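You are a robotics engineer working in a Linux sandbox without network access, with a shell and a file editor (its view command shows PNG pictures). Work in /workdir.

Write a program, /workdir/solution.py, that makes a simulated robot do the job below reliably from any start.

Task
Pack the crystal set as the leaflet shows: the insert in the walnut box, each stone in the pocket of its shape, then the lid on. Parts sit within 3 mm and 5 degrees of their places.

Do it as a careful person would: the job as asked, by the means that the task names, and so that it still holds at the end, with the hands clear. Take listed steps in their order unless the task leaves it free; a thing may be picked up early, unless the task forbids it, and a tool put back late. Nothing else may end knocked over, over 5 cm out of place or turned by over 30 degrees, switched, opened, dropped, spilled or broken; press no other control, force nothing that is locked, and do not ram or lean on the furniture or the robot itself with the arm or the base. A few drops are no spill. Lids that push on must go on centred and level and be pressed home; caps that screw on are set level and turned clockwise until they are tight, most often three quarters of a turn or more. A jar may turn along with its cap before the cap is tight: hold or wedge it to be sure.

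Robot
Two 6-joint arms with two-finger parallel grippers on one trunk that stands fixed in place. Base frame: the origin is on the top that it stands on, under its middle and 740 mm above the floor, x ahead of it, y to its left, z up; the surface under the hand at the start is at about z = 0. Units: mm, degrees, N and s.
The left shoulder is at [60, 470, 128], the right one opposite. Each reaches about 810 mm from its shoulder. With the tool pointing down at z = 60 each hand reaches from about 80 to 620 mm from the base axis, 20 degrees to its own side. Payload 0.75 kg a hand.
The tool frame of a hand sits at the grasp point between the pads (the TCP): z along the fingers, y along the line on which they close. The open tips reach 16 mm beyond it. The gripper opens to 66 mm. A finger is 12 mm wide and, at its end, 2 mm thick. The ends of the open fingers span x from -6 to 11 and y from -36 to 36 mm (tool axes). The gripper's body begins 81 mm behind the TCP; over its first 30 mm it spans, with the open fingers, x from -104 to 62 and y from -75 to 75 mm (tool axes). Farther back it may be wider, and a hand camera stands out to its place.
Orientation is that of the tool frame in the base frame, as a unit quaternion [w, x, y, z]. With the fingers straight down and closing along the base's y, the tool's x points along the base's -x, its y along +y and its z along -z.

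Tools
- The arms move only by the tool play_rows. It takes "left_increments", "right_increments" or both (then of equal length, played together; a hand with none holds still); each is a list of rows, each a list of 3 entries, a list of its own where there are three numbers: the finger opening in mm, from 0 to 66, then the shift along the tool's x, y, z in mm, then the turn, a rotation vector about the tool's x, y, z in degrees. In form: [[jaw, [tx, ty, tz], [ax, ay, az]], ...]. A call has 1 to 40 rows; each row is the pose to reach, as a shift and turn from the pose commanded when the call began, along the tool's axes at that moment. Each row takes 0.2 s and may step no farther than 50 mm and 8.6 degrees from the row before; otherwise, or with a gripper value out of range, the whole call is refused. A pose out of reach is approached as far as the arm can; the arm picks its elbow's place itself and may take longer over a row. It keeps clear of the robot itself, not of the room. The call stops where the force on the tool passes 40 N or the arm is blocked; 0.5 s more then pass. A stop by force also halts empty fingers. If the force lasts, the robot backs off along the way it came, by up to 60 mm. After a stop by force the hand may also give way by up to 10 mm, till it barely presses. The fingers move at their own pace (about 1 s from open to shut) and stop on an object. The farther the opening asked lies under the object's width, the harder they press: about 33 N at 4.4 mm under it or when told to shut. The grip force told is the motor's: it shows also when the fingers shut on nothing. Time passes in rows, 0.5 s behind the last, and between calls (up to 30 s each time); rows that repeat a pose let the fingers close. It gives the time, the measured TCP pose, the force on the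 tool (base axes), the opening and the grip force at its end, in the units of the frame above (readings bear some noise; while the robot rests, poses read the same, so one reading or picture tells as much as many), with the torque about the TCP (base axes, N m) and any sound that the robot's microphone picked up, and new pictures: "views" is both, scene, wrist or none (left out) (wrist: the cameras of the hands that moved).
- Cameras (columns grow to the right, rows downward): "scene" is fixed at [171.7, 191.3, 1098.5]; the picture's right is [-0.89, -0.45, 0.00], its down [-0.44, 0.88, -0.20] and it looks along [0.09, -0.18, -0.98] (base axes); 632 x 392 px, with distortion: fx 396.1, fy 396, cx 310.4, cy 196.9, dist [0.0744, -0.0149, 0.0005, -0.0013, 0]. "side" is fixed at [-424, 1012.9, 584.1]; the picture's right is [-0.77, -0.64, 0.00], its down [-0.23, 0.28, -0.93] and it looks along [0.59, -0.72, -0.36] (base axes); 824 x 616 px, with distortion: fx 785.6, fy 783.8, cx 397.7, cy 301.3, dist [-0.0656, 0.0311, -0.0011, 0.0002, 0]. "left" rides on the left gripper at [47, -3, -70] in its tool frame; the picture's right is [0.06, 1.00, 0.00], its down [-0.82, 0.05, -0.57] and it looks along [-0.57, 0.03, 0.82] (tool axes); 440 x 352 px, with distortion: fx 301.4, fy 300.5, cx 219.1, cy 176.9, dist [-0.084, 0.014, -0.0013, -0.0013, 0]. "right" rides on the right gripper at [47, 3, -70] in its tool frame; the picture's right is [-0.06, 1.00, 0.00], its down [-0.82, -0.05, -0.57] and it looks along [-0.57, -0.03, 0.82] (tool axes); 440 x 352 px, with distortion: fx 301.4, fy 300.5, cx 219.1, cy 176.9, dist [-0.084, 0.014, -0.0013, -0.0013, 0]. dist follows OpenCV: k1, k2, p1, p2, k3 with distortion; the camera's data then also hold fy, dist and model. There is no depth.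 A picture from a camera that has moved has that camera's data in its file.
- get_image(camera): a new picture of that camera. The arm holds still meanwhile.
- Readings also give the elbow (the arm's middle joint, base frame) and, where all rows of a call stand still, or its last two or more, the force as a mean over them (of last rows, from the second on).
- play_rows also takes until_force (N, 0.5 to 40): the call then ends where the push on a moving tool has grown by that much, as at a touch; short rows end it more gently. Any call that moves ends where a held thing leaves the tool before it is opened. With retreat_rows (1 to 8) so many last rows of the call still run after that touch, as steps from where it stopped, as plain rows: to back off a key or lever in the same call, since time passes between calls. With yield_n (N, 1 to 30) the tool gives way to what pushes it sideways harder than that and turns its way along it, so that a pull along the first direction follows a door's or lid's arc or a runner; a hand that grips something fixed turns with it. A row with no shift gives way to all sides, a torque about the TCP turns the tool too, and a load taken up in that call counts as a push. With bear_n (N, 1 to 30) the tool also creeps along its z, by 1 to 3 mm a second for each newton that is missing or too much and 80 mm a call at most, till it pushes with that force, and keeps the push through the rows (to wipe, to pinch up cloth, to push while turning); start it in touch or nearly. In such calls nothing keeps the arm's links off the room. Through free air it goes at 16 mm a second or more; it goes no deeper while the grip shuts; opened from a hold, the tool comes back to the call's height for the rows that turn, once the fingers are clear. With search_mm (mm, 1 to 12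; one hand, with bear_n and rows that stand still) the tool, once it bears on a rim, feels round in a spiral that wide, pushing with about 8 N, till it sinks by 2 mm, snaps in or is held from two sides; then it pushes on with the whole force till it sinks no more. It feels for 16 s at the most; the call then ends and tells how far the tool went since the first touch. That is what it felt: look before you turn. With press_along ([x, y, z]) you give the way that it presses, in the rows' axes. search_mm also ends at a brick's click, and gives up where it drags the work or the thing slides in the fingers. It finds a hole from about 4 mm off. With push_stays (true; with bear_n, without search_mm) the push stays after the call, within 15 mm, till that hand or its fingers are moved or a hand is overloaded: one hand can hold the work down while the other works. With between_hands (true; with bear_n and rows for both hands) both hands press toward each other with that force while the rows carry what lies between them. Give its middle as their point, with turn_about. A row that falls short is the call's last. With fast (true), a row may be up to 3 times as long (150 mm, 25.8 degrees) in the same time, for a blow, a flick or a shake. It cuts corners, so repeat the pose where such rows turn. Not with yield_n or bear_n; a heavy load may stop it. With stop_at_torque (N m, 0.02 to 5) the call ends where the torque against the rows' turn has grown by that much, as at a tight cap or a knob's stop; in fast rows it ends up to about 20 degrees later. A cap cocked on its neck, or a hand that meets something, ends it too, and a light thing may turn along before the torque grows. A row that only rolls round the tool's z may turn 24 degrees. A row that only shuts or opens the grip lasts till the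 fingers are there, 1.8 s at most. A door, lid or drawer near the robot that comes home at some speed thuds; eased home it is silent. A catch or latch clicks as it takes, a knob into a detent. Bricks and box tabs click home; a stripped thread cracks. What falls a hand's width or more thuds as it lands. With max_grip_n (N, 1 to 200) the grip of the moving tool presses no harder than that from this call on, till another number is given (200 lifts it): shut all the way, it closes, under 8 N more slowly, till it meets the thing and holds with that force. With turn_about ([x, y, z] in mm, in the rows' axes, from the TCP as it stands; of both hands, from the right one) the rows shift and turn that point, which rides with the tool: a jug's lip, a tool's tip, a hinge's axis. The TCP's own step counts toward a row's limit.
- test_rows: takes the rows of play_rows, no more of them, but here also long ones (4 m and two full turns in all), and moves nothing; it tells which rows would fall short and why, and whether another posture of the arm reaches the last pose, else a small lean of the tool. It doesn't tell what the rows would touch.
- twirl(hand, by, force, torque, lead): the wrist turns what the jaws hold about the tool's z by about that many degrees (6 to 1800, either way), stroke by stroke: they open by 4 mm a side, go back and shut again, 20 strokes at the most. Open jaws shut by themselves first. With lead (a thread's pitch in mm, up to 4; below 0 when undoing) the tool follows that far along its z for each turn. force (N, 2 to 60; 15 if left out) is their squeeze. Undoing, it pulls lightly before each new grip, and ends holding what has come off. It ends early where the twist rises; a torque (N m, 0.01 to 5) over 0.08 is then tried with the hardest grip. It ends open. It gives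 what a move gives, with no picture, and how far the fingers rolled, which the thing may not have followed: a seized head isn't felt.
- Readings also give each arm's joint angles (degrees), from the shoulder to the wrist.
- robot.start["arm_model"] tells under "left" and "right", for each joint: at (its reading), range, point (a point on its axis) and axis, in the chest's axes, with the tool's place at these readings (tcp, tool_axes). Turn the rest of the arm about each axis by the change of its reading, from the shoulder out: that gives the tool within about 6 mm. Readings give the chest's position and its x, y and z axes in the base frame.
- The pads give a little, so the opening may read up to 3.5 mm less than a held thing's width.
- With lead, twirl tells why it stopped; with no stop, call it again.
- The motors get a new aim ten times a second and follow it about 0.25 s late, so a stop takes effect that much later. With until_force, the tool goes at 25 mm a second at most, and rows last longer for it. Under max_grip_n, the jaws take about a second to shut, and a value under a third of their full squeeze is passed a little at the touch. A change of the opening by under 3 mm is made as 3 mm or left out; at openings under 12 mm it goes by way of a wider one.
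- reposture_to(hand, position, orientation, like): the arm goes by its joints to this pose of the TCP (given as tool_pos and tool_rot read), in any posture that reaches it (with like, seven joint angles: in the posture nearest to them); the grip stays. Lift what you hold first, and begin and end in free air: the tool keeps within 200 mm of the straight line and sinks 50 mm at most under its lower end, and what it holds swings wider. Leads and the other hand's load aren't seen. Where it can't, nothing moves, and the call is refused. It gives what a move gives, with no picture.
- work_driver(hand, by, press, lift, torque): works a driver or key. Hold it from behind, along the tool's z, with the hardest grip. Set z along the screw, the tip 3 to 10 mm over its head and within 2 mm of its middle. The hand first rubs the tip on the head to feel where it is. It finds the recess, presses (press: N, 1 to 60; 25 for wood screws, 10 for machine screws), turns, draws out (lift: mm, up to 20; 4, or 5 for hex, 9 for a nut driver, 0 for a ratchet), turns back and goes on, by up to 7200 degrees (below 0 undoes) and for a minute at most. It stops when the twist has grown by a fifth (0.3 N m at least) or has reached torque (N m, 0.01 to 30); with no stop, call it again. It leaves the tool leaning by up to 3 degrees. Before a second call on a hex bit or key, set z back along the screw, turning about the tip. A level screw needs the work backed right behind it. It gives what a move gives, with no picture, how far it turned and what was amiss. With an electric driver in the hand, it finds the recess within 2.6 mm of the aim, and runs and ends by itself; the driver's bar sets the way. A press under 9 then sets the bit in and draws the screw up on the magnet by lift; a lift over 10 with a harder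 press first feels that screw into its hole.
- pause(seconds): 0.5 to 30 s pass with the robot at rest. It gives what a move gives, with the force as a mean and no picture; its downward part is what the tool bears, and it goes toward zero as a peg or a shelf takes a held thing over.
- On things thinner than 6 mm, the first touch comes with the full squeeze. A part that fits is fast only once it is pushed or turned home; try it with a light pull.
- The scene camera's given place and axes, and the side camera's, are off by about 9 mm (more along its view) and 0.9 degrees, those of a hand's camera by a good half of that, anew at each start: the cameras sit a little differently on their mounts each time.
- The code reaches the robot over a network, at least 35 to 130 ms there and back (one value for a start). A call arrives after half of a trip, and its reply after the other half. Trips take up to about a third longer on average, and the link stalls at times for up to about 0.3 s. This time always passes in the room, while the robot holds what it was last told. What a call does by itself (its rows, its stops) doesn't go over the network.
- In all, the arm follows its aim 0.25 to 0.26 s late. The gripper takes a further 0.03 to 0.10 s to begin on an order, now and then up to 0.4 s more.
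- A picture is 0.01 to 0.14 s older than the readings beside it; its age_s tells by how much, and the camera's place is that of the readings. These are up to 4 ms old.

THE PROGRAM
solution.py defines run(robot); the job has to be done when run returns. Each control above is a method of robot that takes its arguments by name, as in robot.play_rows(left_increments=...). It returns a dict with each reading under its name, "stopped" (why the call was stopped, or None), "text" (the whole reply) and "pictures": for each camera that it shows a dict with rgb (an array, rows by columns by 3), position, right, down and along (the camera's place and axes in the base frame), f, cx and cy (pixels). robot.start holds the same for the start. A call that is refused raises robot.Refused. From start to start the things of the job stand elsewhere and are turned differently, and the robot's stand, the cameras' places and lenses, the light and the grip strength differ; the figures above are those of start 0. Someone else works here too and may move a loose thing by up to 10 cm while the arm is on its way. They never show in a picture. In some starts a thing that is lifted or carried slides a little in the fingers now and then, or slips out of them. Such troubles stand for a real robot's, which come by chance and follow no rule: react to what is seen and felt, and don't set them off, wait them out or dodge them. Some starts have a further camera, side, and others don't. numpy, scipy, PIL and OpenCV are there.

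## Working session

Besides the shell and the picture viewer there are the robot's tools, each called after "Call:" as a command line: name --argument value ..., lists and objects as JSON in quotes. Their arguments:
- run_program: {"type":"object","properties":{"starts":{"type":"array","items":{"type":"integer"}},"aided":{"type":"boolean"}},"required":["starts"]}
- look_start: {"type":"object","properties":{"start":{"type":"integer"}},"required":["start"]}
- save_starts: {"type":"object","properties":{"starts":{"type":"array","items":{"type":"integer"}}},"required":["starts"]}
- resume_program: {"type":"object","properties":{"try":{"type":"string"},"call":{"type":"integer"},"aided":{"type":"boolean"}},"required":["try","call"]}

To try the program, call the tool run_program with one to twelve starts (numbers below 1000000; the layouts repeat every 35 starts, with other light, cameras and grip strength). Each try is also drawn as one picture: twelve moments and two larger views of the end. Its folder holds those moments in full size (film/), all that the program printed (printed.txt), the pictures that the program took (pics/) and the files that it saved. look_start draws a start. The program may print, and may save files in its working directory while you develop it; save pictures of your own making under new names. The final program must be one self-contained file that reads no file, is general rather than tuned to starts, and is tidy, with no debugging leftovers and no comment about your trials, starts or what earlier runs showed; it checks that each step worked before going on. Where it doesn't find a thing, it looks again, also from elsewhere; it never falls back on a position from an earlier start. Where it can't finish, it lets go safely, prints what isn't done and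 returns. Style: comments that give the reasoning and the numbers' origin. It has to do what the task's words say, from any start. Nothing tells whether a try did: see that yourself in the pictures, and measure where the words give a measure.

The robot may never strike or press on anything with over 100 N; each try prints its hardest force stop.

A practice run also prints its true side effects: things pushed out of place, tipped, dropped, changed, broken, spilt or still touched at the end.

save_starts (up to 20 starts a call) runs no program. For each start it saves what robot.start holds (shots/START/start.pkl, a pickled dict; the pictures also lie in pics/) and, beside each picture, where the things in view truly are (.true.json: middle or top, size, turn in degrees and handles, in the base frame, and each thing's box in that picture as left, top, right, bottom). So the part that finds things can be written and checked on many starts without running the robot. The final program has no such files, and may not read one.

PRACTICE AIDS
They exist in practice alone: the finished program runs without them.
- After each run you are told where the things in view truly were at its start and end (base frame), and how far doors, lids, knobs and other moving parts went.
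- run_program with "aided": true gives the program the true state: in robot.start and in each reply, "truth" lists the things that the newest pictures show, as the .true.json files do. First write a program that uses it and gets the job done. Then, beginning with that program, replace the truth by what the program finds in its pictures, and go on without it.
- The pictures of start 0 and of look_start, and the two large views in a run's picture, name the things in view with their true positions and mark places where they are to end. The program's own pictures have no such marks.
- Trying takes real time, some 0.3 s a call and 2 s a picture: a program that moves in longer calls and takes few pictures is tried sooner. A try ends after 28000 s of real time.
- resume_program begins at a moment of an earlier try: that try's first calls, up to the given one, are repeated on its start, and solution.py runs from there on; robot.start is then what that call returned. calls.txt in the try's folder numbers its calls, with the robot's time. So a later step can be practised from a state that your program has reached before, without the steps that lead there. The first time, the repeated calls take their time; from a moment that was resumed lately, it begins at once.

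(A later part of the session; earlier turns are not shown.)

```bash
cd /workdir && cat src/p5_arm.py src/p6_scene.py
```

```text
# ---------------------------------------------------------------------------- one arm

OPEN = 66.0
TRAVEL, CARRY, CREEP = 36.0, 22.0, 4.0      # top speeds in mm a row; the robot allows 50


def hand_pose(x, y, z, yaw, pitch=0.0):
    """Fingers down and the camera looking toward yaw; a pitch makes it look more steeply down."""
    return level(x, y, z, yaw) @ FINGERS_DOWN @ spin(y=pitch)


def aimed_at(point, distance, yaw, pitch=0.0):
    """Hand pose that has the point in the clear middle of the picture, between the fingertips."""
    return hand_pose(*point, yaw, pitch) @ shift(-47 + 0.42 * distance, 0, 70 - 0.91 * distance)


class Arm:
    """Moves one arm by its true (estimated) tool pose, allowing for its soft, sticky joints."""

    # What constant joint offsets leave unexplained; it changes as the arm moves on.
    WOBBLE = (0.5, 0.5, 0.4, 0.12, 0.12, 0.12)
    # Spreads as the description gives them: degrees in the joints, millimetres in the mount.
    OFFSETS, MOUNT_ERROR = (1, 1, 1.2, 2.5, 2.5, 3), (4, 4, 7, 0.35, 0.35, 0.35)

    def __init__(self, robot, side, belief):
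        self.robot, self.side, self.belief = robot, side, belief
        self.sign = 1 if side == "left" else -1
        self.offsets, self.mount_error, self.wobble = map(belief.add, (self.OFFSETS, self.MOUNT_ERROR, self.WOBBLE))
        self.unknowns = np.r_[self.offsets, self.mount_error, self.wobble]
        self.balance, self.nominal_mount = np.ones(3), camera_mount(side)
        # Reading less command after a joint has turned down (row 0) or up (row 1); learned in use.
        self.lag = np.array([[0.1, 1.3, 0.5, 0.15, 0.2, 0.2], [-0.1, -0.6, -0.3, -0.15, -0.2, -0.2]])
        self.jaw = OPEN
        self.read(robot.start)
        self.command = self.joints.copy()

    def read(self, reply):
        """The joints read to 0.1 degrees; the tool's pose, good to 0.1 mm, refines them."""
        self.reply, self.opening = reply, reply[self.side + "_grip_width"]
        joints = np.delete(reply[self.side + "_joint angles"], 2) * np.array([-self.sign, 1, 1, -self.sign, 1, -self.sign])
        w, *axis = reply[self.side + "_tool_rot"]
        told = pose(reply[self.side + "_tool_pos"], turn(np.degrees(2 * np.arctan2(norm(axis), w)) * np.array(axis) / norm(axis)))
        tool, trust = forward(self.side, joints), 1 / np.array([0.1, 0.1, 0.1, 0.04, 0.04, 0.04])
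        slopes = np.array([untwist(inv(tool) @ forward(self.side, joints + 0.01 * unit)) / 0.01 for unit in np.eye(6)]).T
        self.joints = joints + np.linalg.lstsq(np.vstack([slopes * trust[:, None], np.eye(6) / 0.035]),
                                               np.r_[untwist(inv(tool) @ told) * trust, np.zeros(6)], rcond=None)[0]

    def tool(self, state=None, joints=None):
        state = self.belief.mean if state is None else state
        return forward(self.side, (self.joints if joints is None else joints) + state[self.offsets]) @ twist(state[self.wobble])

    def mount(self, state=None):
        return self.nominal_mount @ twist((self.belief.mean if state is None else state)[self.mount_error])

    def camera(self, state=None, joints=None):
        return self.tool(state, joints) @ self.mount(state)

    def joints_for(self, tool):
        """The joint readings at which the tool truly has this pose."""
        state = self.belief.mean
        return inverse(self.side, tool @ inv(twist(state[self.wobble]))) - state[self.offsets]

    def can_reach(self, tool):
        return reachable(self.side, forward(self.side, self.joints_for(tool))) and reachable(self.side, tool)

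    def outward(self, point):
        """Heading from the shoulder to a point: there the hand's roll is in its middle."""
        x, y = np.subtract(point[:2], SHOULDER[self.side][:2])
        return np.degrees(np.arctan2(y, x))

    def between(self, first, last, pace):
        """Poses on the straight way between two sets of joints, starting and ending softly."""
        start, end = forward(self.side, first), forward(self.side, last)
        # The hand cannot roll past half a turn, so the joints say which way round it goes.
        swing = (last[0] - last[5]) - (first[0] - first[5])
        rest = turn_vector((turn((0, 0, swing)) @ start[:3, :3]).T @ end[:3, :3])
        way = end[:3, 3] - start[:3, 3]
        angle = norm(turn_vector(turn((0, 0, swing / 20)) @ start[:3, :3] @ turn(rest / 20) @ start[:3, :3].T)) * 20
        count = int(np.ceil(1.35 * max(norm(way) / pace, angle / min(8.0, 0.3 * pace), 0.01)))
        time = np.arange(1, count + 1) / count
        return [pose(start[:3, 3] + share * way, turn((0, 0, share * swing)) @ start[:3, :3] @ turn(share * rest))
                for share in 0.4 * time + 0.6 * (1 - np.cos(np.pi * time)) / 2]

    def play(self, poses, look=False, **options):
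        """Commands these poses, one a row; returns the picture at the end if asked to look."""
        before = self.tool()
        poses = list(poses) + list(poses[-1:]) * look      # a still row lets the picture catch up
        while poses:
            # Rows are turns from the call's first pose: 20 of them stay under half a turn.
            chunk, poses = poses[:20], poses[20:]
            back = inv(forward(self.side, self.command))
            rows = [[float(self.jaw), step[:3].tolist(), step[3:].tolist()] for step in (untwist(back @ one) for one in chunk)]
            self.read(self.robot.play_rows(**{self.side + "_increments": rows},
                                           views="wrist" if look and not poses else "none", **options))
            self.command = inverse(self.side, chunk[-1])
            self.stopped = self.reply["stopped"]
            if self.stopped:
                self.command = self.joints - self.lag.mean(0)
                break
        gone = untwist(inv(before) @ self.tool())
        self.belief.fade(self.wobble, self.WOBBLE, 0.98 * np.exp(-norm(gone[:3]) / 200 - norm(gone[3:]) / 90))
        if look:
            pictures = self.reply["pictures"] or self.robot.get_image(camera=self.side)["pictures"]
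            view = View(pictures[self.side], self)
            view.camera = self.camera()
            view.hide_fingers(self.mount())
            return view
        return None

    def stay(self, jaw=None, rows=1, look=False, **options):
        self.jaw = self.jaw if jaw is None else jaw
        return self.play([forward(self.side, self.command)] * rows, look, **options)

    def command_for(self, joints, start, error):
        """Each joint trails by its friction, which builds up within about 0.1 degrees of turn."""
        lag = np.where(joints > start, self.lag[1], self.lag[0])
        return joints - lag - (error - lag) * np.exp(-abs(joints - start) / 0.1)

    def go(self, *targets, pace=TRAVEL, jaw=None, look=False, **options):
        """Moves through true tool poses along straight lines."""
        self.jaw = self.jaw if jaw is None else jaw
        poses, joints, command = [], self.joints, self.command
        for target in targets:
            start, goal = joints, self.joints_for(target)
            aim = self.command_for(goal, start, start - command)
            poses += self.between(command, aim, pace)
            joints, command = goal, aim
        view = self.play(poses, look, **options)
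        if not self.stopped and len(poses) > 1:
            last = self.command - inverse(self.side, poses[-2])
            for joint in np.flatnonzero((abs(joints - start) > 1) & (last * (joints - start) > 0)):
                row = int(last[joint] > 0)
                self.lag[row, joint] += 0.4 * (self.joints[joint] - self.command[joint] - self.lag[row, joint])
        return view

    def see_fingers(self, view):
        """The fingers' outline in the picture shows how the camera sits on the hand."""
        # The mount is least sure along the view, so the search starts from three depths.
        match = max((self.belief.match(view, view.raw, np.ones_like(view.free), finger_edges(view.opening),
                                       lambda state: inv(self.mount(state)), self.mount_error, (reach, 14, 8, 4, 2, 2),
                                       shift(z=depth) @ inv(self.mount()))
                     for reach, depth in ((14, 0), (30, 0), (22, -9), (22, 9))), key=lambda match: match.count)
        if match.share < 0.75 or match.count < 50 or match.surprise > 6:
            return False
        self.belief.accept(match)
        view.camera, view.free[:] = self.camera(joints=view.joints), 1
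        view.hide_fingers(self.mount())
        return True

    def balance_colours(self, view):
        """Takes the picture's commonest tint, that of the table, for the known one."""
        pixels = view.raw[view.free > 0][::7] + 1
        tint = np.log(pixels[:, 0] / pixels[:, 2])
        table = pixels[(abs(tint - np.median(tint)) < 0.1) & (pixels[:, 1] > np.percentile(pixels[:, 1], 30))]
        self.balance = TABLE_COLOUR / np.median(table if len(table) else pixels, 0)


# ---------------------------------------------------------------------------- finding things


class Trouble(Exception):
    """A step has failed and cannot be put right."""


def standing(across, around, height=0.15):
    """Spread of the pose of something that stands on a level surface."""
    return across, across, height, 0.05, 0.05, around


class Scene:
    """The two arms and the parts, and the ways to find a part and to measure its pose."""

    def __init__(self, robot):
        self.belief = Belief()
        self.left, self.right = (Arm(robot, side, self.belief) for side in ("left", "right"))
        self.box, self.insert, self.lid = (make().join(self.belief) for make in (make_box, make_insert, make_lid))
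        self.stones = [make_stone(name).join(self.belief) for name in STONES]

    def fit(self, view, part, reaches=(4, 2, 2), behind=(), guess=None, image=None, edges=None):
        """Matches a part to the picture, leaving out what the fingers and the given parts hide."""
        arm, free = view.arm, view.free.copy()
        for other in behind:
            view.cover(free, apply(inv(view.camera) @ other.pose(), other.corners))

        def predict(state):
            if part.holder is arm:
                return inv(arm.mount(state)) @ part.local(state)
            return inv(arm.camera(state, view.joints)) @ part.pose(state)

        unknowns = np.r_[part.index, arm.mount_error if part.holder is arm else arm.unknowns]
        if part.holder not in (None, arm):
            unknowns = np.r_[unknowns, part.holder.unknowns]
        image = view.rgb if image is None else image
        return self.belief.match(view, image, free, part.edges if edges is None else edges, predict, unknowns, reaches, guess)

    def fit_box(self, view, guess=None):
        """The dark outline has no look-alikes near it, so it can be sought from far off first."""
        outline = np.concatenate([rim(self.box.outline, BOX_SIZE[2], HIDDEN, LIGHTER, 4),
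                                  rim(rectangle(*CRADLE_INSIDE), CRADLE_SIZE[2], LIGHTER, HIDDEN, 4)])
        light = cv2.GaussianBlur(np.dstack([100 * (1 - walnut_likeness(view.rgb))] * 3).astype(np.float32), (0, 0), 1)
        roughs = [self.fit(view, self.box, (reach, 12, 6), guess=guess, image=light, edges=outline) for reach in (8, 20, 40)]
        return max((self.fit(view, self.box, (4, 2, 2), guess=rough.placed) for rough in roughs), key=Match.merit)

    def trust(self, view, match, share=0.6, count=25):
        """Takes a match into the belief if enough edges agree and it is no wild jump."""
        good = match.share >= share and match.support >= share / 2 and match.count >= count and match.surprise < 6
        if good:
            self.belief.accept(match)
            view.camera = view.arm.camera(joints=view.joints)
        return good

    def candidates(self, views, part, frame, half_size, yaws=range(0, 180, 3), count=1):
        """Where a long part may lie, from its colour inside its outline and none round it."""
        plan = Plan(views, frame @ shift(z=part.height), half_size, 3.0)
        regions = [(widened(part.outline, 14), widened(part.outline, 4), -0.4)]
        if part is self.insert:
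            likeness, regions = grey_likeness(plan.rgb), regions + [(part.outline, None, 0.6)]
        else:
            label = rectangle(*LABEL_SIZE)
            likeness = walnut_likeness(plan.rgb)
            regions += [(part.outline, label, 0.45), (label, None, -0.15 if part is self.lid else 0.15)]
        return [(score, place @ shift(z=-part.height)) for score, place in plan.matches(likeness, regions, yaws, count)]

    def calibrate(self, arm):
        """Learns the arm's errors from its fingers and from the box, seen from all sides."""
        y = arm.sign
        finger_views = []
        for vantage in ((250, 225 * y, 250, -90 * y), (170, 100 * y, 250, -20 * y), (330, 200 * y, 240, -120 * y), (200, 330 * y, 240, -50 * y)):
            views = arm.go(hand_pose(*vantage, 10), jaw=30, look=True), arm.stay(OPEN, rows=4, look=True)
            finger_views += [view for view in views if arm.see_fingers(view)]
            arm.balance_colours(views[1])
            if len(finger_views) >= 2 and self.first_sight_of_box(views[1]):
                break
        else:
            raise Trouble(f"the {arm.side} hand's camera does not find the box")
        box_views, spot = [views[1]], apply(self.box.pose(), (-100 * y, 0, BOX_SIZE[2]))
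        for swing, pitch, distance in ((-150, 15, 200), (-90, 5, 270), (-40, 5, 200), (0, -10, 160), (70, 0, 260), (140, 15, 200)):
            vantage = aimed_at(spot, distance, arm.outward(spot) + swing * y, pitch)
            # Between the camera's pole and the leaflet.
            if arm.can_reach(vantage) and 140 < vantage[0, 3] < 400:
                box_views.append(arm.go(vantage, look=True))
                self.trust(box_views[-1], self.fit_box(box_views[-1]), count=60)
        return finger_views, box_views

    def recalibrate(self, pictures):
        """Goes over all pictures again: the first fits were linearised degrees from the truth."""
        self.belief.cov[:] = 0
        self.box.put(self.box.pose(), standing(20, 5))
        for arm, (finger_views, box_views) in pictures.items():
            self.belief.loosen(arm.unknowns, arm.OFFSETS + arm.MOUNT_ERROR + arm.WOBBLE)
            for view in finger_views:
                arm.see_fingers(view)
            seen = 0
            for view in box_views:
                self.belief.reset(arm.wobble, arm.WOBBLE)
                seen += self.trust(view, max(self.fit(view, self.box), self.fit_box(view), key=Match.merit), count=60)
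            self.belief.reset(arm.wobble, arm.WOBBLE)
            if seen < 3:
                raise Trouble(f"the {arm.side} arm could not be calibrated on the box")

    def first_sight_of_box(self, view):
        known = self.box.base is not None
        for _, guess in self.candidates([view], self.box, shift(300, 50), (330, 400), count=3):
            # The leaflet shows the box with its -x end, which takes the cube, at the robot's left.
            guess = guess @ spin(z=180 * (guess[1, 0] > 0))
            if not known:
                self.box.put(guess, standing(40, 10))
            if self.trust(view, self.fit_box(view, inv(view.camera) @ guess), share=0.7, count=100):
                return True
        self.box.base = self.box.base if known else None
        return False

    def dots_agree(self, view, placed):
        """The label's row of dots runs from red to purple; the wrong way round, text lies there."""
        spots = at_height([(LABEL_DOTS[0] * share, LABEL_DOTS[1]) for share in np.linspace(-1, 1, 7)], LID_SIZE[2])
        pixels = view.pixels(apply(placed, spots))
        red, _, blue = view.sample(view.rgb, pixels[None])[0].T + 1
        warmth = np.log(red / blue)
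        return view.is_free(view.free, pixels).all() and warmth[:3].mean() - warmth[4:].mean() > 0.4

    def locate_long(self, views, part, frame, half_size):
        """Finds the insert or the lid in these pictures, and which way round it lies."""
        for score, guess in self.candidates(views, part, frame, half_size, count=3):
            if score < 0.3:
                break
            for view in sorted(views, key=lambda view: -view.coverage(guess, part))[:2]:
                fits = []
                for base in (guess, guess @ spin(z=180)):
                    part.put(base, standing(10, 3))
                    match = max((self.fit(view, part, (reach, 4, 2, 2)) for reach in (5, 12)), key=Match.merit)
                    if part is self.insert or self.dots_agree(view, match.placed):
                        fits.append((match.merit(), base, match))
                fits.sort(key=lambda entry: -entry[0])
                if fits and (len(fits) == 1 or fits[0][0] > 1.15 * fits[1][0]):
                    _, part.base, match = fits[0]
                    if self.trust(view, match, share=0.65, count=100):
                        return True
        return False

    def locate_stone(self, views, stone, frame, half_size):
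        """Finds a stone by its colour, and its turn by its outline; the edges confirm the shape."""
        plan = Plan(views, frame @ shift(z=stone.top), half_size, 2.0)
        blob = [(regular(16, 10), None, 0.7), (regular(16, 36), regular(16, 28), -0.3)]
        for score, spot in plan.matches(stone_likeness(plan, stone), blob, [0], count=3, apart=30):
            if score < 0.45:
                break
            for view in sorted(views, key=lambda view: -view.coverage(spot @ shift(z=-stone.top), stone))[:2]:
                if self.stone_at(view, stone, spot[:2, 3]):
                    return True
        return False

    def stone_at(self, view, stone, spot):
        near = Plan([view], shift(*spot), (40, 40), 2.0)
        on_tray = near.seen.any() and np.mean(near.rgb[near.seen].mean(1) < 0.5 * TABLE_COLOUR.mean()) > 0.5
        floor = TRAY_FLOOR * on_tray
        plan = Plan([view], shift(*spot, floor + stone.top), (36, 36), 0.5)
        likeness, light = stone_likeness(plan, stone) * plan.seen, plan.rgb.mean(2)
        if (likeness > 0.5).sum() < 100:
            return False
        # The sides get about half the light of the top.
        top = likeness * ramp(light / np.percentile(light[likeness > 0.5], 75), 0.55, 0.8)
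        regions = [(stone.outline, widened(stone.outline, -3), 0.5), (widened(stone.outline, 3), stone.outline, -0.5)]
        guess = plan.matches(top, regions, range(0, stone.period, 4))[0][1]
        stone.put(guess @ shift(z=-stone.top), standing(2, 4, 0.4 if on_tray else 0.2))
        return self.trust(view, self.fit(view, stone), share=0.7, count=40)
```

```bash
cd /workdir && cat dev.py rp.py x2.py mk.sh && cat runs/007_start17/notes.txt | cut -c1-420 | head -120
```

```text
# ---- development only
import pickle as _pk, time as _tm, os as _os
np.set_printoptions(precision=2, suppress=True, linewidth=200)
NOTE=[]
def note(*a):
    t=' '.join(str(round(x,2)) if isinstance(x,float) else str(x) for x in a); NOTE.append(t)
    if ECHO: print(t)
ECHO=False
class Logged:
    def __init__(s,robot): s.r=robot; s.start=robot.start; s.Refused=robot.Refused; s.log=[('start',{},robot.start)]; s.pics=0
    def __getattr__(s,n):
        def f(**k):
            r=getattr(s.r,n)(**k); s.log.append((n,k,r))
            if r.get('stopped'): note('  STOP',len(s.log)-1,r['stopped'])
            return r
        return f
class Replay:
    class Refused(Exception): pass
    def __init__(s,path,live=None,upto=10**9): s.log=_pk.load(open(path,'rb')); s.start=s.log[0][2]; s.k=0; s.live=live; s.upto=upto
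    def __getattr__(s,n):
        def f(**k):
            s.k+=1
            if s.k>s.upto: return getattr(s.live,n)(**k)
            if s.k>=len(s.log): raise EOFError
            r=s.log[s.k][2]
            if s.log[s.k][0]!=n or ('views' in k and k['views']!=s.log[s.k][1].get('views')): raise EOFError('diverged at %d'%s.k)
            return r
        return f
FITS=[]
_match=Belief.match
def _logged_match(self,view,image,free,edges,predict,index,reaches,guess=None):
    m=_match(self,view,image,free,edges,predict,index,reaches,guess); m.view=view; m.free=free
    m.name=getattr(CUR[0],'name','fingers'); CUR[0]=None; m.call=len(ROBOT[0].log)-1 if ROBOT else -1
    d=untwist(inv(predict(self.mean))@predict(m.mean))
    note(f'   fit{len(FITS)} c{m.call} {view.arm.side[0]} {m.name} n={m.count} sh={m.share:.2f}/{m.support:.2f} su={m.surprise:.1f}',d); FITS.append(m); return m
Belief.match=_logged_match
CUR=[None];ROBOT=[]
_fit=Scene.fit
def _logged_fit(self,view,part,*a,**k): CUR[0]=part; return _fit(self,view,part,*a,**k)
Scene.fit=_logged_fit
def picture(m,scale=2):
    im=(255*(np.clip(m.view.rgb[:,:,::-1],0,255)/255.)**.8*(0.75+.25*m.free[...,None])).astype(np.uint8); im=cv2.resize(im,None,fx=scale,fy=scale,interpolation=cv2.INTER_CUBIC)
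    if m.search.count:
        for u,g in zip((m.search.pixels+.5)*scale-.5,m.matched): cv2.circle(im,(int(round(u[0])),int(round(u[1]))),1,(0,255,0) if g else (0,0,255),-1)
    cv2.putText(im,f'{FITS.index(m)} c{m.call} {m.name} {m.count} {m.share:.2f}/{m.support:.2f}',(3,14),0,.5,(255,255,0),1,cv2.LINE_AA); return im
_real_run=globals().get('run')
def run(robot):
    t0=_tm.time(); r=Logged(robot); ROBOT[:]=[r]
    try: (globals().get('experiment') or _real_run)(r)
    finally:
        if not isinstance(robot,Replay):
            _pk.dump(r.log,open('log.pkl','wb')); open('notes.txt','w').write('\n'.join(NOTE)+'\n')
        print('calls',len(r.log),'pics',sum(bool(e[2].get('pictures')) for e in r.log),'real',round(_tm.time()-t0),'sim',[e[2]['time'] for e in r.log if 'time' in e[2]][-1])
import sys,glob,os
sys.path.insert(0,'/workdir')
def load(*extra):
    g={}; exec(compile(''.join(open(f).read() for f in sorted(glob.glob('/workdir/src/p*.py'))+['/workdir/dev.py']+list(extra)),'prog','exec'),g); return g
def rundir(n): return glob.glob('/workdir/runs/%s*'%n)[0]
def replay(n,*extra,own=False,echo=False):
    if own: g={}; exec(compile(open(rundir(n)+'/solution.py').read(),'prog','exec'),g)
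    else: g=load(*extra)
    g['ECHO']=echo
    try: g['run'](g['Replay'](rundir(n)+'/log.pkl'))
    except EOFError as e: print('replay ended',e)
    return g
def grasp(x,y,z,yaw,pitch=0): return hand_pose(x,y,z,yaw,pitch)@shift(-FINGER_MIDDLE,0,-FINGER_TIP)
def err(A,B): return np.r_[A[:3,3]-B[:3,3],turn_vector(A[:3,:3]@B[:3,:3].T)]
def F(a): return np.array(a.reply[a.side+'_force'])
def settle(a,goal,held=np.eye(4),tol=.5,tz=1,tries=6,tag=''):
    for k in range(tries):
        e=err(a.tool()@held,goal); note('    settle',tag,k,e)
        if norm(e[:2])<tol and abs(e[2])<tz and norm(e[3:])<.6: return True
        a.go(goal@inv(held),pace=CREEP)
def pick(s,a,p,G,opening,force):
    for h in(70,25):
        v=a.go(shift(z=h)@p.pose()@G,jaw=opening,look=True); s.belief.loosen(p.index,standing(.5,.5,0)); s.trust(v,s.fit(v,p))
    a.go(p.pose()@G,pace=8); settle(a,p.pose()@G,tol=1,tag='pick')
    v=a.stay(look=True); s.trust(v,s.fit(v,p))
    a.stay(0,rows=2,max_grip_n=force); note('  grip',p.name,a.opening,a.reply[a.side+'_grip_force'],F(a),err(a.tool(),p.pose()@G))
    p.put(inv(a.tool())@p.pose(),(1.5,1.5,1,1,1,3),a)
    v=a.go(shift(z=30)@a.tool(),pace=8,look=True); s.trust(v,s.fit(v,p,(6,3,2,2))); note('  inhand',a.opening,untwist(p.local()@G)); a.see=v
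def experiment(robot):
    s=Scene(robot); L,R=s.left,s.right
    R.go(hand_pose(240,-400,220,20)); pl=s.calibrate(L)
    W=[L.go(hand_pose(*p),look=True) for p in [(250,60,240,0,10),(200,220,240,0,10),(250,390,240,0,10),(260,540,240,10,10)]]
    L.go(hand_pose(240,400,220,-20)); pr=s.calibrate(R); s.recalibrate({L:pl,R:pr})
    WR=[R.go(hand_pose(*p),look=True) for p in [(170,-160,200,0,12),(230,-290,200,0,12)]]
    R.go(hand_pose(240,-400,220,20))
    for v in W: v.camera=L.camera(joints=v.joints)
    print([s.locate_long(W,p,shift(350,250),(350,450)) for p in(s.insert,s.lid)],[s.locate_stone(WR,p,shift(320,-250),(250,250)) for p in s.stones])
    I=s.insert; goal=s.box.pose()@shift(z=BOX_FLOOR)
    G=[g for g in(grasp(0,0,13,0),grasp(0,0,13,180)) if L.can_reach(I.pose()@g) and L.can_reach(goal@g)][0]
    pick(s,L,I,G,66,15)
    Hd=inv(I.local()); L.go(level(*I.pose()[:2,3],55,heading(I.pose()))@Hd,level(280,250,55,heading(I.pose()))@Hd,level(280,250,55,-90)@Hd,pace=CARRY)
    for h in(60,35,21):
        v=L.go(shift(z=h)@goal@inv(I.local()),pace=CARRY,look=True); s.belief.loosen(I.index,[.2]*6); s.trust(v,s.fit(v,I)); s.trust(v,s.fit(v,s.box,behind=[I])); goal=s.box.pose()@shift(z=BOX_FLOOR)
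    settle(L,shift(z=20)@goal,I.local(),tag='hover')
    for h in(17,14,10,5,0,-3):
        L.go(shift(z=h)@goal@inv(I.local()),pace=CREEP); note('  down',h,err(I.pose(),goal),F(L),L.reply['left_torque'])
    v=L.stay(look=True); s.belief.loosen(I.index,[1]*6); s.trust(v,s.fit(v,I)); note('  end',err(I.pose(),goal))
    L.stay(60,rows=3); I.put(goal,(1,1,3,2,1,1))
    for h in(60,160):
        v=L.go(shift(z=h)@goal@G,pace=15,look=True); s.trust(v,s.fit(v,I)); s.trust(v,s.fit(v,s.box,behind=[I])); note('  insert',untwist(inv(s.box.pose())@I.pose()))
    L.go(hand_pose(240,400,220,-20))
    done=[]
    for p in s.stones[::-1]:
        tgt=lambda: I.pose()@pocket_place(p.number)
        opts=[]
        for ang in p.grips:
            for fl in(0,180):
                for sym in range(0,360,p.period):
                    g=grasp(0,{'drop':-3,'heart':4.5}.get(p.name,0),9.5,ang-90+fl); P=[p.pose()@g,tgt()@spin(z=sym)@g]
                    if all(R.can_reach(shift(z=h)@t) for t in P for h in(0,70)): opts.append((sum(abs(R.joints_for(t)[5]) for t in P),g,sym))
        if not opts: note('unreachable',p.name); continue
        _,G,sym=min(opts,key=lambda o:o[0]); note('STONE',p.name,sym)
        R.go(shift(z=110)@p.pose()@G); pick(s,R,p,G,48,20)
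        R.go(level(*p.pose()[:2,3],62,heading(p.pose()))@inv(p.local()),pace=CARRY)
        for h in(45,22,11):
            goal=tgt()@spin(z=sym); v=R.go(shift(z=h)@goal@inv(p.local()),pace=CARRY,look=True); s.belief.loosen(p.index,[.2]*6); s.trust(v,s.fit(v,p)); s.trust(v,s.fit(v,I,behind=[p]+done))
        goal=tgt()@spin(z=sym); settle(R,shift(z=10.5)@goal,p.local(),tag='hover')
        for h in(6,3,0,-2):
            R.go(shift(z=h)@goal@inv(p.local()),pace=CREEP); note('  down',h,err(p.pose(),goal),F(R))
        v=R.stay(look=True); s.belief.loosen(p.index,[1]*6); s.trust(v,s.fit(v,p)); s.trust(v,s.fit(v,I,behind=[p]+done)); note('  end',untwist(inv(tgt()@spin(z=sym))@p.pose()))
        R.stay(R.opening+9,rows=3); p.put(goal,(1,1,3,2,2,3))
        v=R.go(shift(z=45)@R.tool(),pace=12,look=True); s.trust(v,s.fit(v,I,behind=[p]+done)); s.trust(v,s.fit(v,p,edges=p.edges[p.edges['at'][:,2]>1])); note('  placed',untwist(inv(tgt()@spin(z=sym))@p.pose())); done.append(p)
        R.go(shift(z=50)@R.tool())
    R.go(hand_pose(240,-400,220,20))
#!/bin/bash
# usage: mk.sh a.py b.py ... -> solution.py
cat "$@" > /workdir/solution.py
   fit0 c3 l fingers n=71 sh=0.63/0.18 su=1.6 [-1.18  0.2  -6.32  0.21  0.13 -0.05]
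   fit1 c3 l fingers n=71 sh=0.63/0.18 su=1.6 [-1.18  0.2  -6.31  0.21  0.13 -0.05]
   fit2 c3 l fingers n=71 sh=0.63/0.18 su=1.6 [-1.18  0.2  -6.32  0.21  0.14 -0.05]
   fit3 c3 l fingers n=71 sh=0.63/0.18 su=1.5 [-1.18  0.2  -6.31  0.21  0.13 -0.05]
   fit4 c3 l fingers n=118 sh=0.99/0.95 su=1.8 [-5.42  1.87  3.1   0.36  0.13  0.29]
   fit5 c3 l fingers n=118 sh=0.99/0.95 su=1.9 [-5.42  1.87  3.1   0.36  0.12  0.3 ]
   fit6 c3 l fingers n=63 sh=0.53/0.05 su=1.6 [ 0.18 -0.86  7.61  0.2   0.2  -0.06]
   fit7 c3 l fingers n=118 sh=0.99/0.95 su=1.9 [-5.42  1.87  3.1   0.36  0.12  0.3 ]
   fit8 c5 l fingers n=113 sh=0.96/0.91 su=0.8 [ 0.01 -0.    0.01  0.01 -0.    0.05]
   fit9 c5 l fingers n=113 sh=0.96/0.91 su=0.8 [ 0.01 -0.    0.01  0.01 -0.    0.05]
   fit10 c5 l fingers n=113 sh=0.96/0.91 su=0.8 [ 0.01 -0.    0.01  0.01 -0.    0.05]
   fit11 c5 l fingers n=113 sh=0.96/0.91 su=0.8 [ 0.01 -0.    0.01  0.01 -0.    0.05]
   fit12 c5 l fingers n=113 sh=0.95/0.90 su=0.4 [0.01 0.02 0.   0.01 0.02 0.02]
   fit13 c5 l fingers n=113 sh=0.95/0.90 su=0.4 [0.01 0.02 0.   0.01 0.02 0.02]
   fit14 c5 l fingers n=113 sh=0.95/0.90 su=0.4 [0.   0.01 0.   0.01 0.02 0.02]
   fit15 c5 l fingers n=113 sh=0.95/0.90 su=0.4 [0.   0.02 0.   0.01 0.02 0.02]
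   fit16 c5 l box n=117 sh=0.99/0.94 su=0.2 [ 0.34 -0.26  1.49  0.26  0.03  0.83]
   fit17 c5 l box n=117 sh=0.99/0.94 su=0.2 [ 0.34 -0.26  1.46  0.26  0.04  0.84]
   fit18 c5 l box n=117 sh=0.99/0.94 su=0.2 [ 0.32 -0.26  1.45  0.27  0.05  0.84]
   fit19 c5 l box n=389 sh=1.00/0.98 su=0.6 [ 2.04  1.59 -4.77 -1.2   0.39  0.91]
   fit20 c5 l box n=389 sh=1.00/0.98 su=0.6 [ 2.06  1.58 -4.74 -1.21  0.38  0.91]
   fit21 c5 l box n=389 sh=1.00/0.98 su=0.6 [ 2.05  1.58 -4.76 -1.21  0.4   0.92]
   fit22 c7 l box n=58 sh=0.98/0.95 su=2.0 [-8.43  6.2  -2.89  0.67  1.93  0.29]
   fit23 c7 l box n=58 sh=0.98/0.95 su=2.0 [-8.43  6.2  -2.89  0.67  1.93  0.29]
   fit24 c7 l box n=58 sh=0.98/0.95 su=2.0 [-8.43  6.2  -2.9   0.67  1.94  0.29]
   fit25 c7 l box n=253 sh=1.00/0.97 su=2.3 [-8.04  6.99 -1.67  0.62  1.74  0.34]
   fit26 c7 l box n=253 sh=1.00/0.97 su=2.3 [-8.04  6.99 -1.67  0.62  1.74  0.34]
   fit27 c7 l box n=253 sh=1.00/0.97 su=2.3 [-8.04  6.98 -1.67  0.61  1.74  0.34]
   fit28 c8 l box n=99 sh=1.00/1.00 su=2.5 [-1.81  0.38  0.39  0.01  0.01 -0.02]
   fit29 c8 l box n=99 sh=1.00/1.00 su=2.5 [-1.81  0.38  0.39  0.01  0.01 -0.02]
   fit30 c8 l box n=99 sh=1.00/1.00 su=2.5 [-1.81  0.38  0.39  0.01  0.01 -0.02]
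   fit31 c8 l box n=355 sh=1.00/0.99 su=1.3 [-0.21  0.12 -0.07  0.05 -0.05  0.14]
   fit32 c8 l box n=355 sh=1.00/0.99 su=1.3 [-0.21  0.12 -0.06  0.05 -0.05  0.14]
   fit33 c8 l box n=355 sh=1.00/0.99 su=1.3 [-0.21  0.12 -0.07  0.05 -0.05  0.14]
   fit34 c9 l box n=111 sh=0.63/0.27 su=2.0 [-0.31  0.5   0.69 -0.02 -0.05  0.15]
   fit35 c9 l box n=111 sh=0.63/0.26 su=2.1 [-0.25  0.64  0.75 -0.01 -0.05  0.15]
   fit36 c9 l box n=111 sh=0.63/0.26 su=2.1 [-0.23  0.69  0.77 -0.   -0.05  0.16]
   fit37 c9 l box n=444 sh=0.95/0.66 su=1.0 [ 0.13  0.23  0.15  0.14  0.04 -0.01]
   fit38 c9 l box n=444 sh=0.95/0.66 su=1.0 [ 0.13  0.23  0.15  0.14  0.04 -0.01]
   fit39 c9 l box n=444 sh=0.95/0.66 su=1.0 [ 0.13  0.23  0.14  0.14  0.04 -0.01]
   fit40 c10 l box n=98 sh=0.84/0.31 su=2.6 [-0.53  0.77  0.58  0.   -0.05 -0.08]
   fit41 c10 l box n=100 sh=0.80/0.32 su=2.5 [-0.62  0.67  0.68  0.02 -0.03 -0.03]
   fit42 c10 l box n=100 sh=0.79/0.31 su=2.5 [-0.61  0.69  0.67  0.02 -0.04 -0.04]
   fit43 c10 l box n=449 sh=0.95/0.52 su=2.0 [ 0.32  0.79  0.3  -0.09  0.07  0.02]
   fit44 c10 l box n=451 sh=0.95/0.56 su=2.0 [ 0.32  0.78  0.3  -0.09  0.07  0.02]
   fit45 c10 l box n=449 sh=0.95/0.52 su=2.0 [ 0.32  0.79  0.3  -0.09  0.07  0.02]
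   fit46 c11 l box n=117 sh=1.00/1.00 su=1.9 [-0.08 -1.18  0.42 -0.03 -0.01 -0.04]
   fit47 c11 l box n=117 sh=1.00/1.00 su=1.9 [-0.08 -1.18  0.41 -0.03 -0.01 -0.04]
   fit48 c11 l box n=117 sh=1.00/1.00 su=1.9 [-0.08 -1.18  0.42 -0.03 -0.01 -0.04]
   fit49 c11 l box n=405 sh=1.00/0.99 su=1.4 [-0.41 -0.27 -0.49 -0.1   0.15 -0.05]
   fit50 c11 l box n=405 sh=1.00/0.99 su=1.4 [-0.41 -0.27 -0.49 -0.1   0.15 -0.05]
   fit51 c11 l box n=405 sh=1.00/0.99 su=1.4 [-0.41 -0.27 -0.49 -0.1   0.15 -0.05]
   fit52 c12 l box n=42 sh=0.55/0.30 su=1.7 [ 0.58 -0.01  0.69 -0.02 -0.08  0.1 ]
   fit53 c12 l box n=42 sh=0.55/0.30 su=1.7 [ 0.58 -0.02  0.69 -0.02 -0.09  0.1 ]
   fit54 c12 l box n=42 sh=0.55/0.30 su=1.7 [ 0.57 -0.    0.69 -0.02 -0.08  0.1 ]
   fit55 c12 l box n=217 sh=1.00/1.00 su=1.5 [ 0.26  0.29  0.41 -0.02 -0.03  0.15]
   fit56 c12 l box n=217 sh=1.00/1.00 su=1.5 [ 0.26  0.29  0.41 -0.02 -0.03  0.15]
   fit57 c12 l box n=217 sh=1.00/1.00 su=1.5 [ 0.26  0.3   0.42 -0.02 -0.03  0.15]
   fit58 c19 r fingers n=116 sh=1.00/1.00 su=1.6 [-0.58 -2.59 -2.16 -0.37 -0.23  0.16]
   fit59 c19 r fingers n=116 sh=1.00/1.00 su=1.6 [-0.58 -2.59 -2.16 -0.37 -0.23  0.16]
   fit60 c19 r fingers n=116 sh=1.00/1.00 su=1.6 [-0.58 -2.59 -2.16 -0.36 -0.23  0.17]
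   fit61 c19 r fingers n=116 sh=1.00/1.00 su=1.6 [-0.58 -2.59 -2.15 -0.37 -0.23  0.16]
   fit62 c19 r fingers n=115 sh=0.99/0.96 su=1.7 [-0.02  0.03  0.01  0.07 -0.    0.22]
   fit63 c19 r fingers n=115 sh=0.99/0.96 su=1.7 [-0.02  0.03  0.02  0.07  0.    0.22]
   fit64 c19 r fingers n=115 sh=0.99/0.96 su=1.7 [-0.02  0.03  0.02  0.07 -0.    0.22]
   fit65 c19 r fingers n=115 sh=0.99/0.96 su=1.7 [-0.02  0.03  0.02  0.07  0.    0.22]
   fit66 c19 r box n=167 sh=0.94/0.48 su=4.2 [ 8.14  3.46  8.57 -1.3  -2.43 -2.75]
   fit67 c19 r box n=168 sh=0.95/0.54 su=4.2 [ 8.1   3.46  8.57 -1.3  -2.44 -2.75]
   fit68 c19 r box n=166 sh=0.94/0.41 su=4.2 [ 8.12  3.47  8.58 -1.28 -2.44 -2.75]
   fit69 c19 r box n=417 sh=0.97/0.75 su=1.1 [ 1.61  2.25 -1.8  -1.05 -0.2  -2.97]
   fit70 c19 r box n=417 sh=0.97/0.75 su=1.1 [ 1.62  2.25 -1.8  -1.05 -0.2  -2.97]
   fit71 c19 r box n=417 sh=0.97/0.75 su=1.1 [ 1.61  2.25 -1.81 -1.05 -0.2  -2.97]
   fit72 c21 r box n=50 sh=0.81/0.31 su=4.3 [ 4.8  -1.97 -0.73 -0.98 -0.19 -0.24]
   fit73 c21 r box n=50 sh=0.81/0.31 su=4.3 [ 4.81 -1.97 -0.74 -0.99 -0.19 -0.24]
   fit74 c21 r box n=50 sh=0.81/0.31 su=4.3 [ 4.8  -1.97 -0.74 -0.98 -0.19 -0.24]
   fit75 c21 r box n=234 sh=0.90/0.46 su=4.7 [ 4.65 -1.47  0.16 -0.3   0.02 -0.02]
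   fit76 c21 r box n=234 sh=0.90/0.46 su=4.7 [ 4.65 -1.47  0.15 -0.29  0.01 -0.02]
   fit77 c21 r box n=234 sh=0.90/0.46 su=4.7 [ 4.65 -1.46  0.16 -0.3   0.01 -0.02]
   fit78 c22 r box n=88 sh=0.85/0.41 su=4.3 [ 2.67  1.37 -0.    0.19 -0.26  0.01]
   fit79 c22 r box n=89 sh=0.86/0.48 su=4.2 [ 2.66  1.36 -0.03  0.19 -0.26  0.01]
   fit80 c22 r box n=90 sh=0.87/0.55 su=4.4 [ 2.8   1.35 -0.05  0.19 -0.28  0.01]
   fit81 c22 r box n=322 sh=0.91/0.35 su=5.2 [ 3.79  0.8  -0.9   0.23 -0.34  0.07]
   fit82 c22 r box n=321 sh=0.91/0.35 su=5.2 [ 3.81  0.8  -0.89  0.23 -0.34  0.07]
   fit83 c22 r box n=322 sh=0.91/0.35 su=5.2 [ 3.81  0.8  -0.9   0.23 -0.34  0.07]
   fit84 c23 r box n=114 sh=0.64/0.25 su=5.0 [ 1.08  1.22  2.11  0.1   0.35 -0.24]
   fit85 c23 r box n=113 sh=0.64/0.24 su=5.1 [ 1.14  1.23  2.13  0.1   0.35 -0.23]
   fit86 c23 r box n=116 sh=0.66/0.26 su=5.1 [ 1.16  1.2   2.12  0.1   0.36 -0.25]
   fit87 c23 r box n=373 sh=0.84/0.21 su=3.9 [-2.4   1.12  0.22  0.21  0.24 -0.15]
   fit88 c23 r box n=372 sh=0.83/0.21 su=3.9 [-2.4   1.12  0.22  0.2   0.24 -0.15]
   fit89 c23 r box n=372 sh=0.83/0.19 su=3.9 [-2.41  1.12  0.23  0.21  0.25 -0.15]
   fit90 c24 r box n=123 sh=0.86/0.23 su=3.1 [0.68 0.37 1.32 0.12 0.08 0.08]
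   fit91 c24 r box n=123 sh=0.86/0.23 su=3.1 [0.72 0.37 1.33 0.12 0.08 0.08]
   fit92 c24 r box n=123 sh=0.86/0.23 su=3.2 [0.72 0.36 1.33 0.12 0.08 0.08]
   fit93 c24 r box n=434 sh=0.85/0.20 su=2.8 [-0.95  1.39  0.56 -0.08 -0.09 -0.13]
   fit94 c24 r box n=434 sh=0.85/0.20 su=2.8 [-0.95  1.39  0.56 -0.08 -0.08 -0.13]
   fit95 c24 r box n=435 sh=0.85/0.22 su=2.8 [-0.93  1.39  0.56 -0.07 -0.09 -0.13]
   fit96 c25 r box n=105 sh=0.91/0.71 su=3.4 [ 1.74 -2.46  0.25 -0.24 -0.16  0.05]
   fit97 c25 r box n=105 sh=0.91/0.71 su=3.4 [ 1.73 -2.46  0.25 -0.24 -0.15  0.05]
   fit98 c25 r box n=106 sh=0.91/0.71 su=3.4 [ 1.73 -2.46  0.25 -0.24 -0.15  0.05]
   fit99 c25 r box n=382 sh=0.93/0.50 su=2.5 [ 2.23 -1.53 -0.55 -0.29 -0.2  -0.05]
   fit100 c25 r box n=382 sh=0.93/0.50 su=2.5 [ 2.24 -1.53 -0.54 -0.29 -0.2  -0.04]
   fit101 c25 r box n=382 sh=0.93/0.50 su=2.5 [ 2.24 -1.53 -0.54 -0.29 -0.2  -0.04]
   fit102 c26 r box n=8 sh=0.11/0.04 su=1.4 [-0.23  0.68  0.5   0.04  0.08 -0.11]
   fit103 c26 r box n=8 sh=0.11/0.04 su=1.4 [-0.22  0.68  0.51  0.04  0.08 -0.11]
   fit104 c26 r box n=8 sh=0.11/0.04 su=1.4 [-0.24  0.71  0.51  0.04  0.08 -0.11]
   fit105 c26 r box n=183 sh=0.85/0.43 su=2.1 [ 0.67  1.13  0.37  0.12  0.02 -0.02]
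   fit106 c26 r box n=183 sh=0.85/0.43 su=2.1 [ 0.66  1.13  0.37  0.12  0.02 -0.02]
   fit107 c26 r box n=183 sh=0.85/0.43 su=2.1 [ 0.67  1.14  0.37  0.12  0.02 -0.02]
   fit108 c26 l fingers n=118 sh=0.99/0.95 su=0.3 [ 0.    0.02 -0.03  0.09 -0.03  0.03]
   fit109 c26 l fingers n=118 sh=0.99/0.95 su=0.3 [ 0.    0.02 -0.03  0.09 -0.03  0.03]
   fit110 c26 l fingers n=118 sh=0.99/0.95 su=0.3 [ 0.    0.02 -0.03  0.09 -0.02  0.03]
   fit111 c26 l fingers n=118 sh=0.99/0.95 su=0.3 [ 0.    0.02 -0.03  0.09 -0.03  0.03]
   fit112 c26 l fingers n=113 sh=0.96/0.91 su=0.9 [ 0.   -0.01  0.01 -0.   -0.01  0.04]
   fit113 c26 l fingers n=113 sh=0.96/0.91 su=0.9 [ 0.01 -0.01  0.01 -0.01 -0.01  0.04]
   fit114 c26 l fingers n=113 sh=0.96/0.91 su=0.8 [ 0.   -0.01  0.01 -0.   -0.01  0.04]
   fit115 c26 l fingers n=113 sh=0.96/0.91 su=0.9 [ 0.   -0.01  0.01 -0.   -0.01  0.04]
   fit116 c26 l fingers n=113 sh=0.95/0.90 su=0.4 [0.   0.01 0.01 0.   0.01 0.01]
   fit117 c26 l fingers n=113 sh=0.95/0.90 su=0.4 [0.   0.01 0.01 0.   0.01 0.  ]
   fit118 c26 l fingers n=113 sh=0.95/0.90 su=0.4 [0.   0.01 0.01 0.   0.01 0.  ]
   fit119 c26 l fingers n=113 sh=0.95/0.90 su=0.4 [0.   0.01 0.01 0.   0.01 0.  ]
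```

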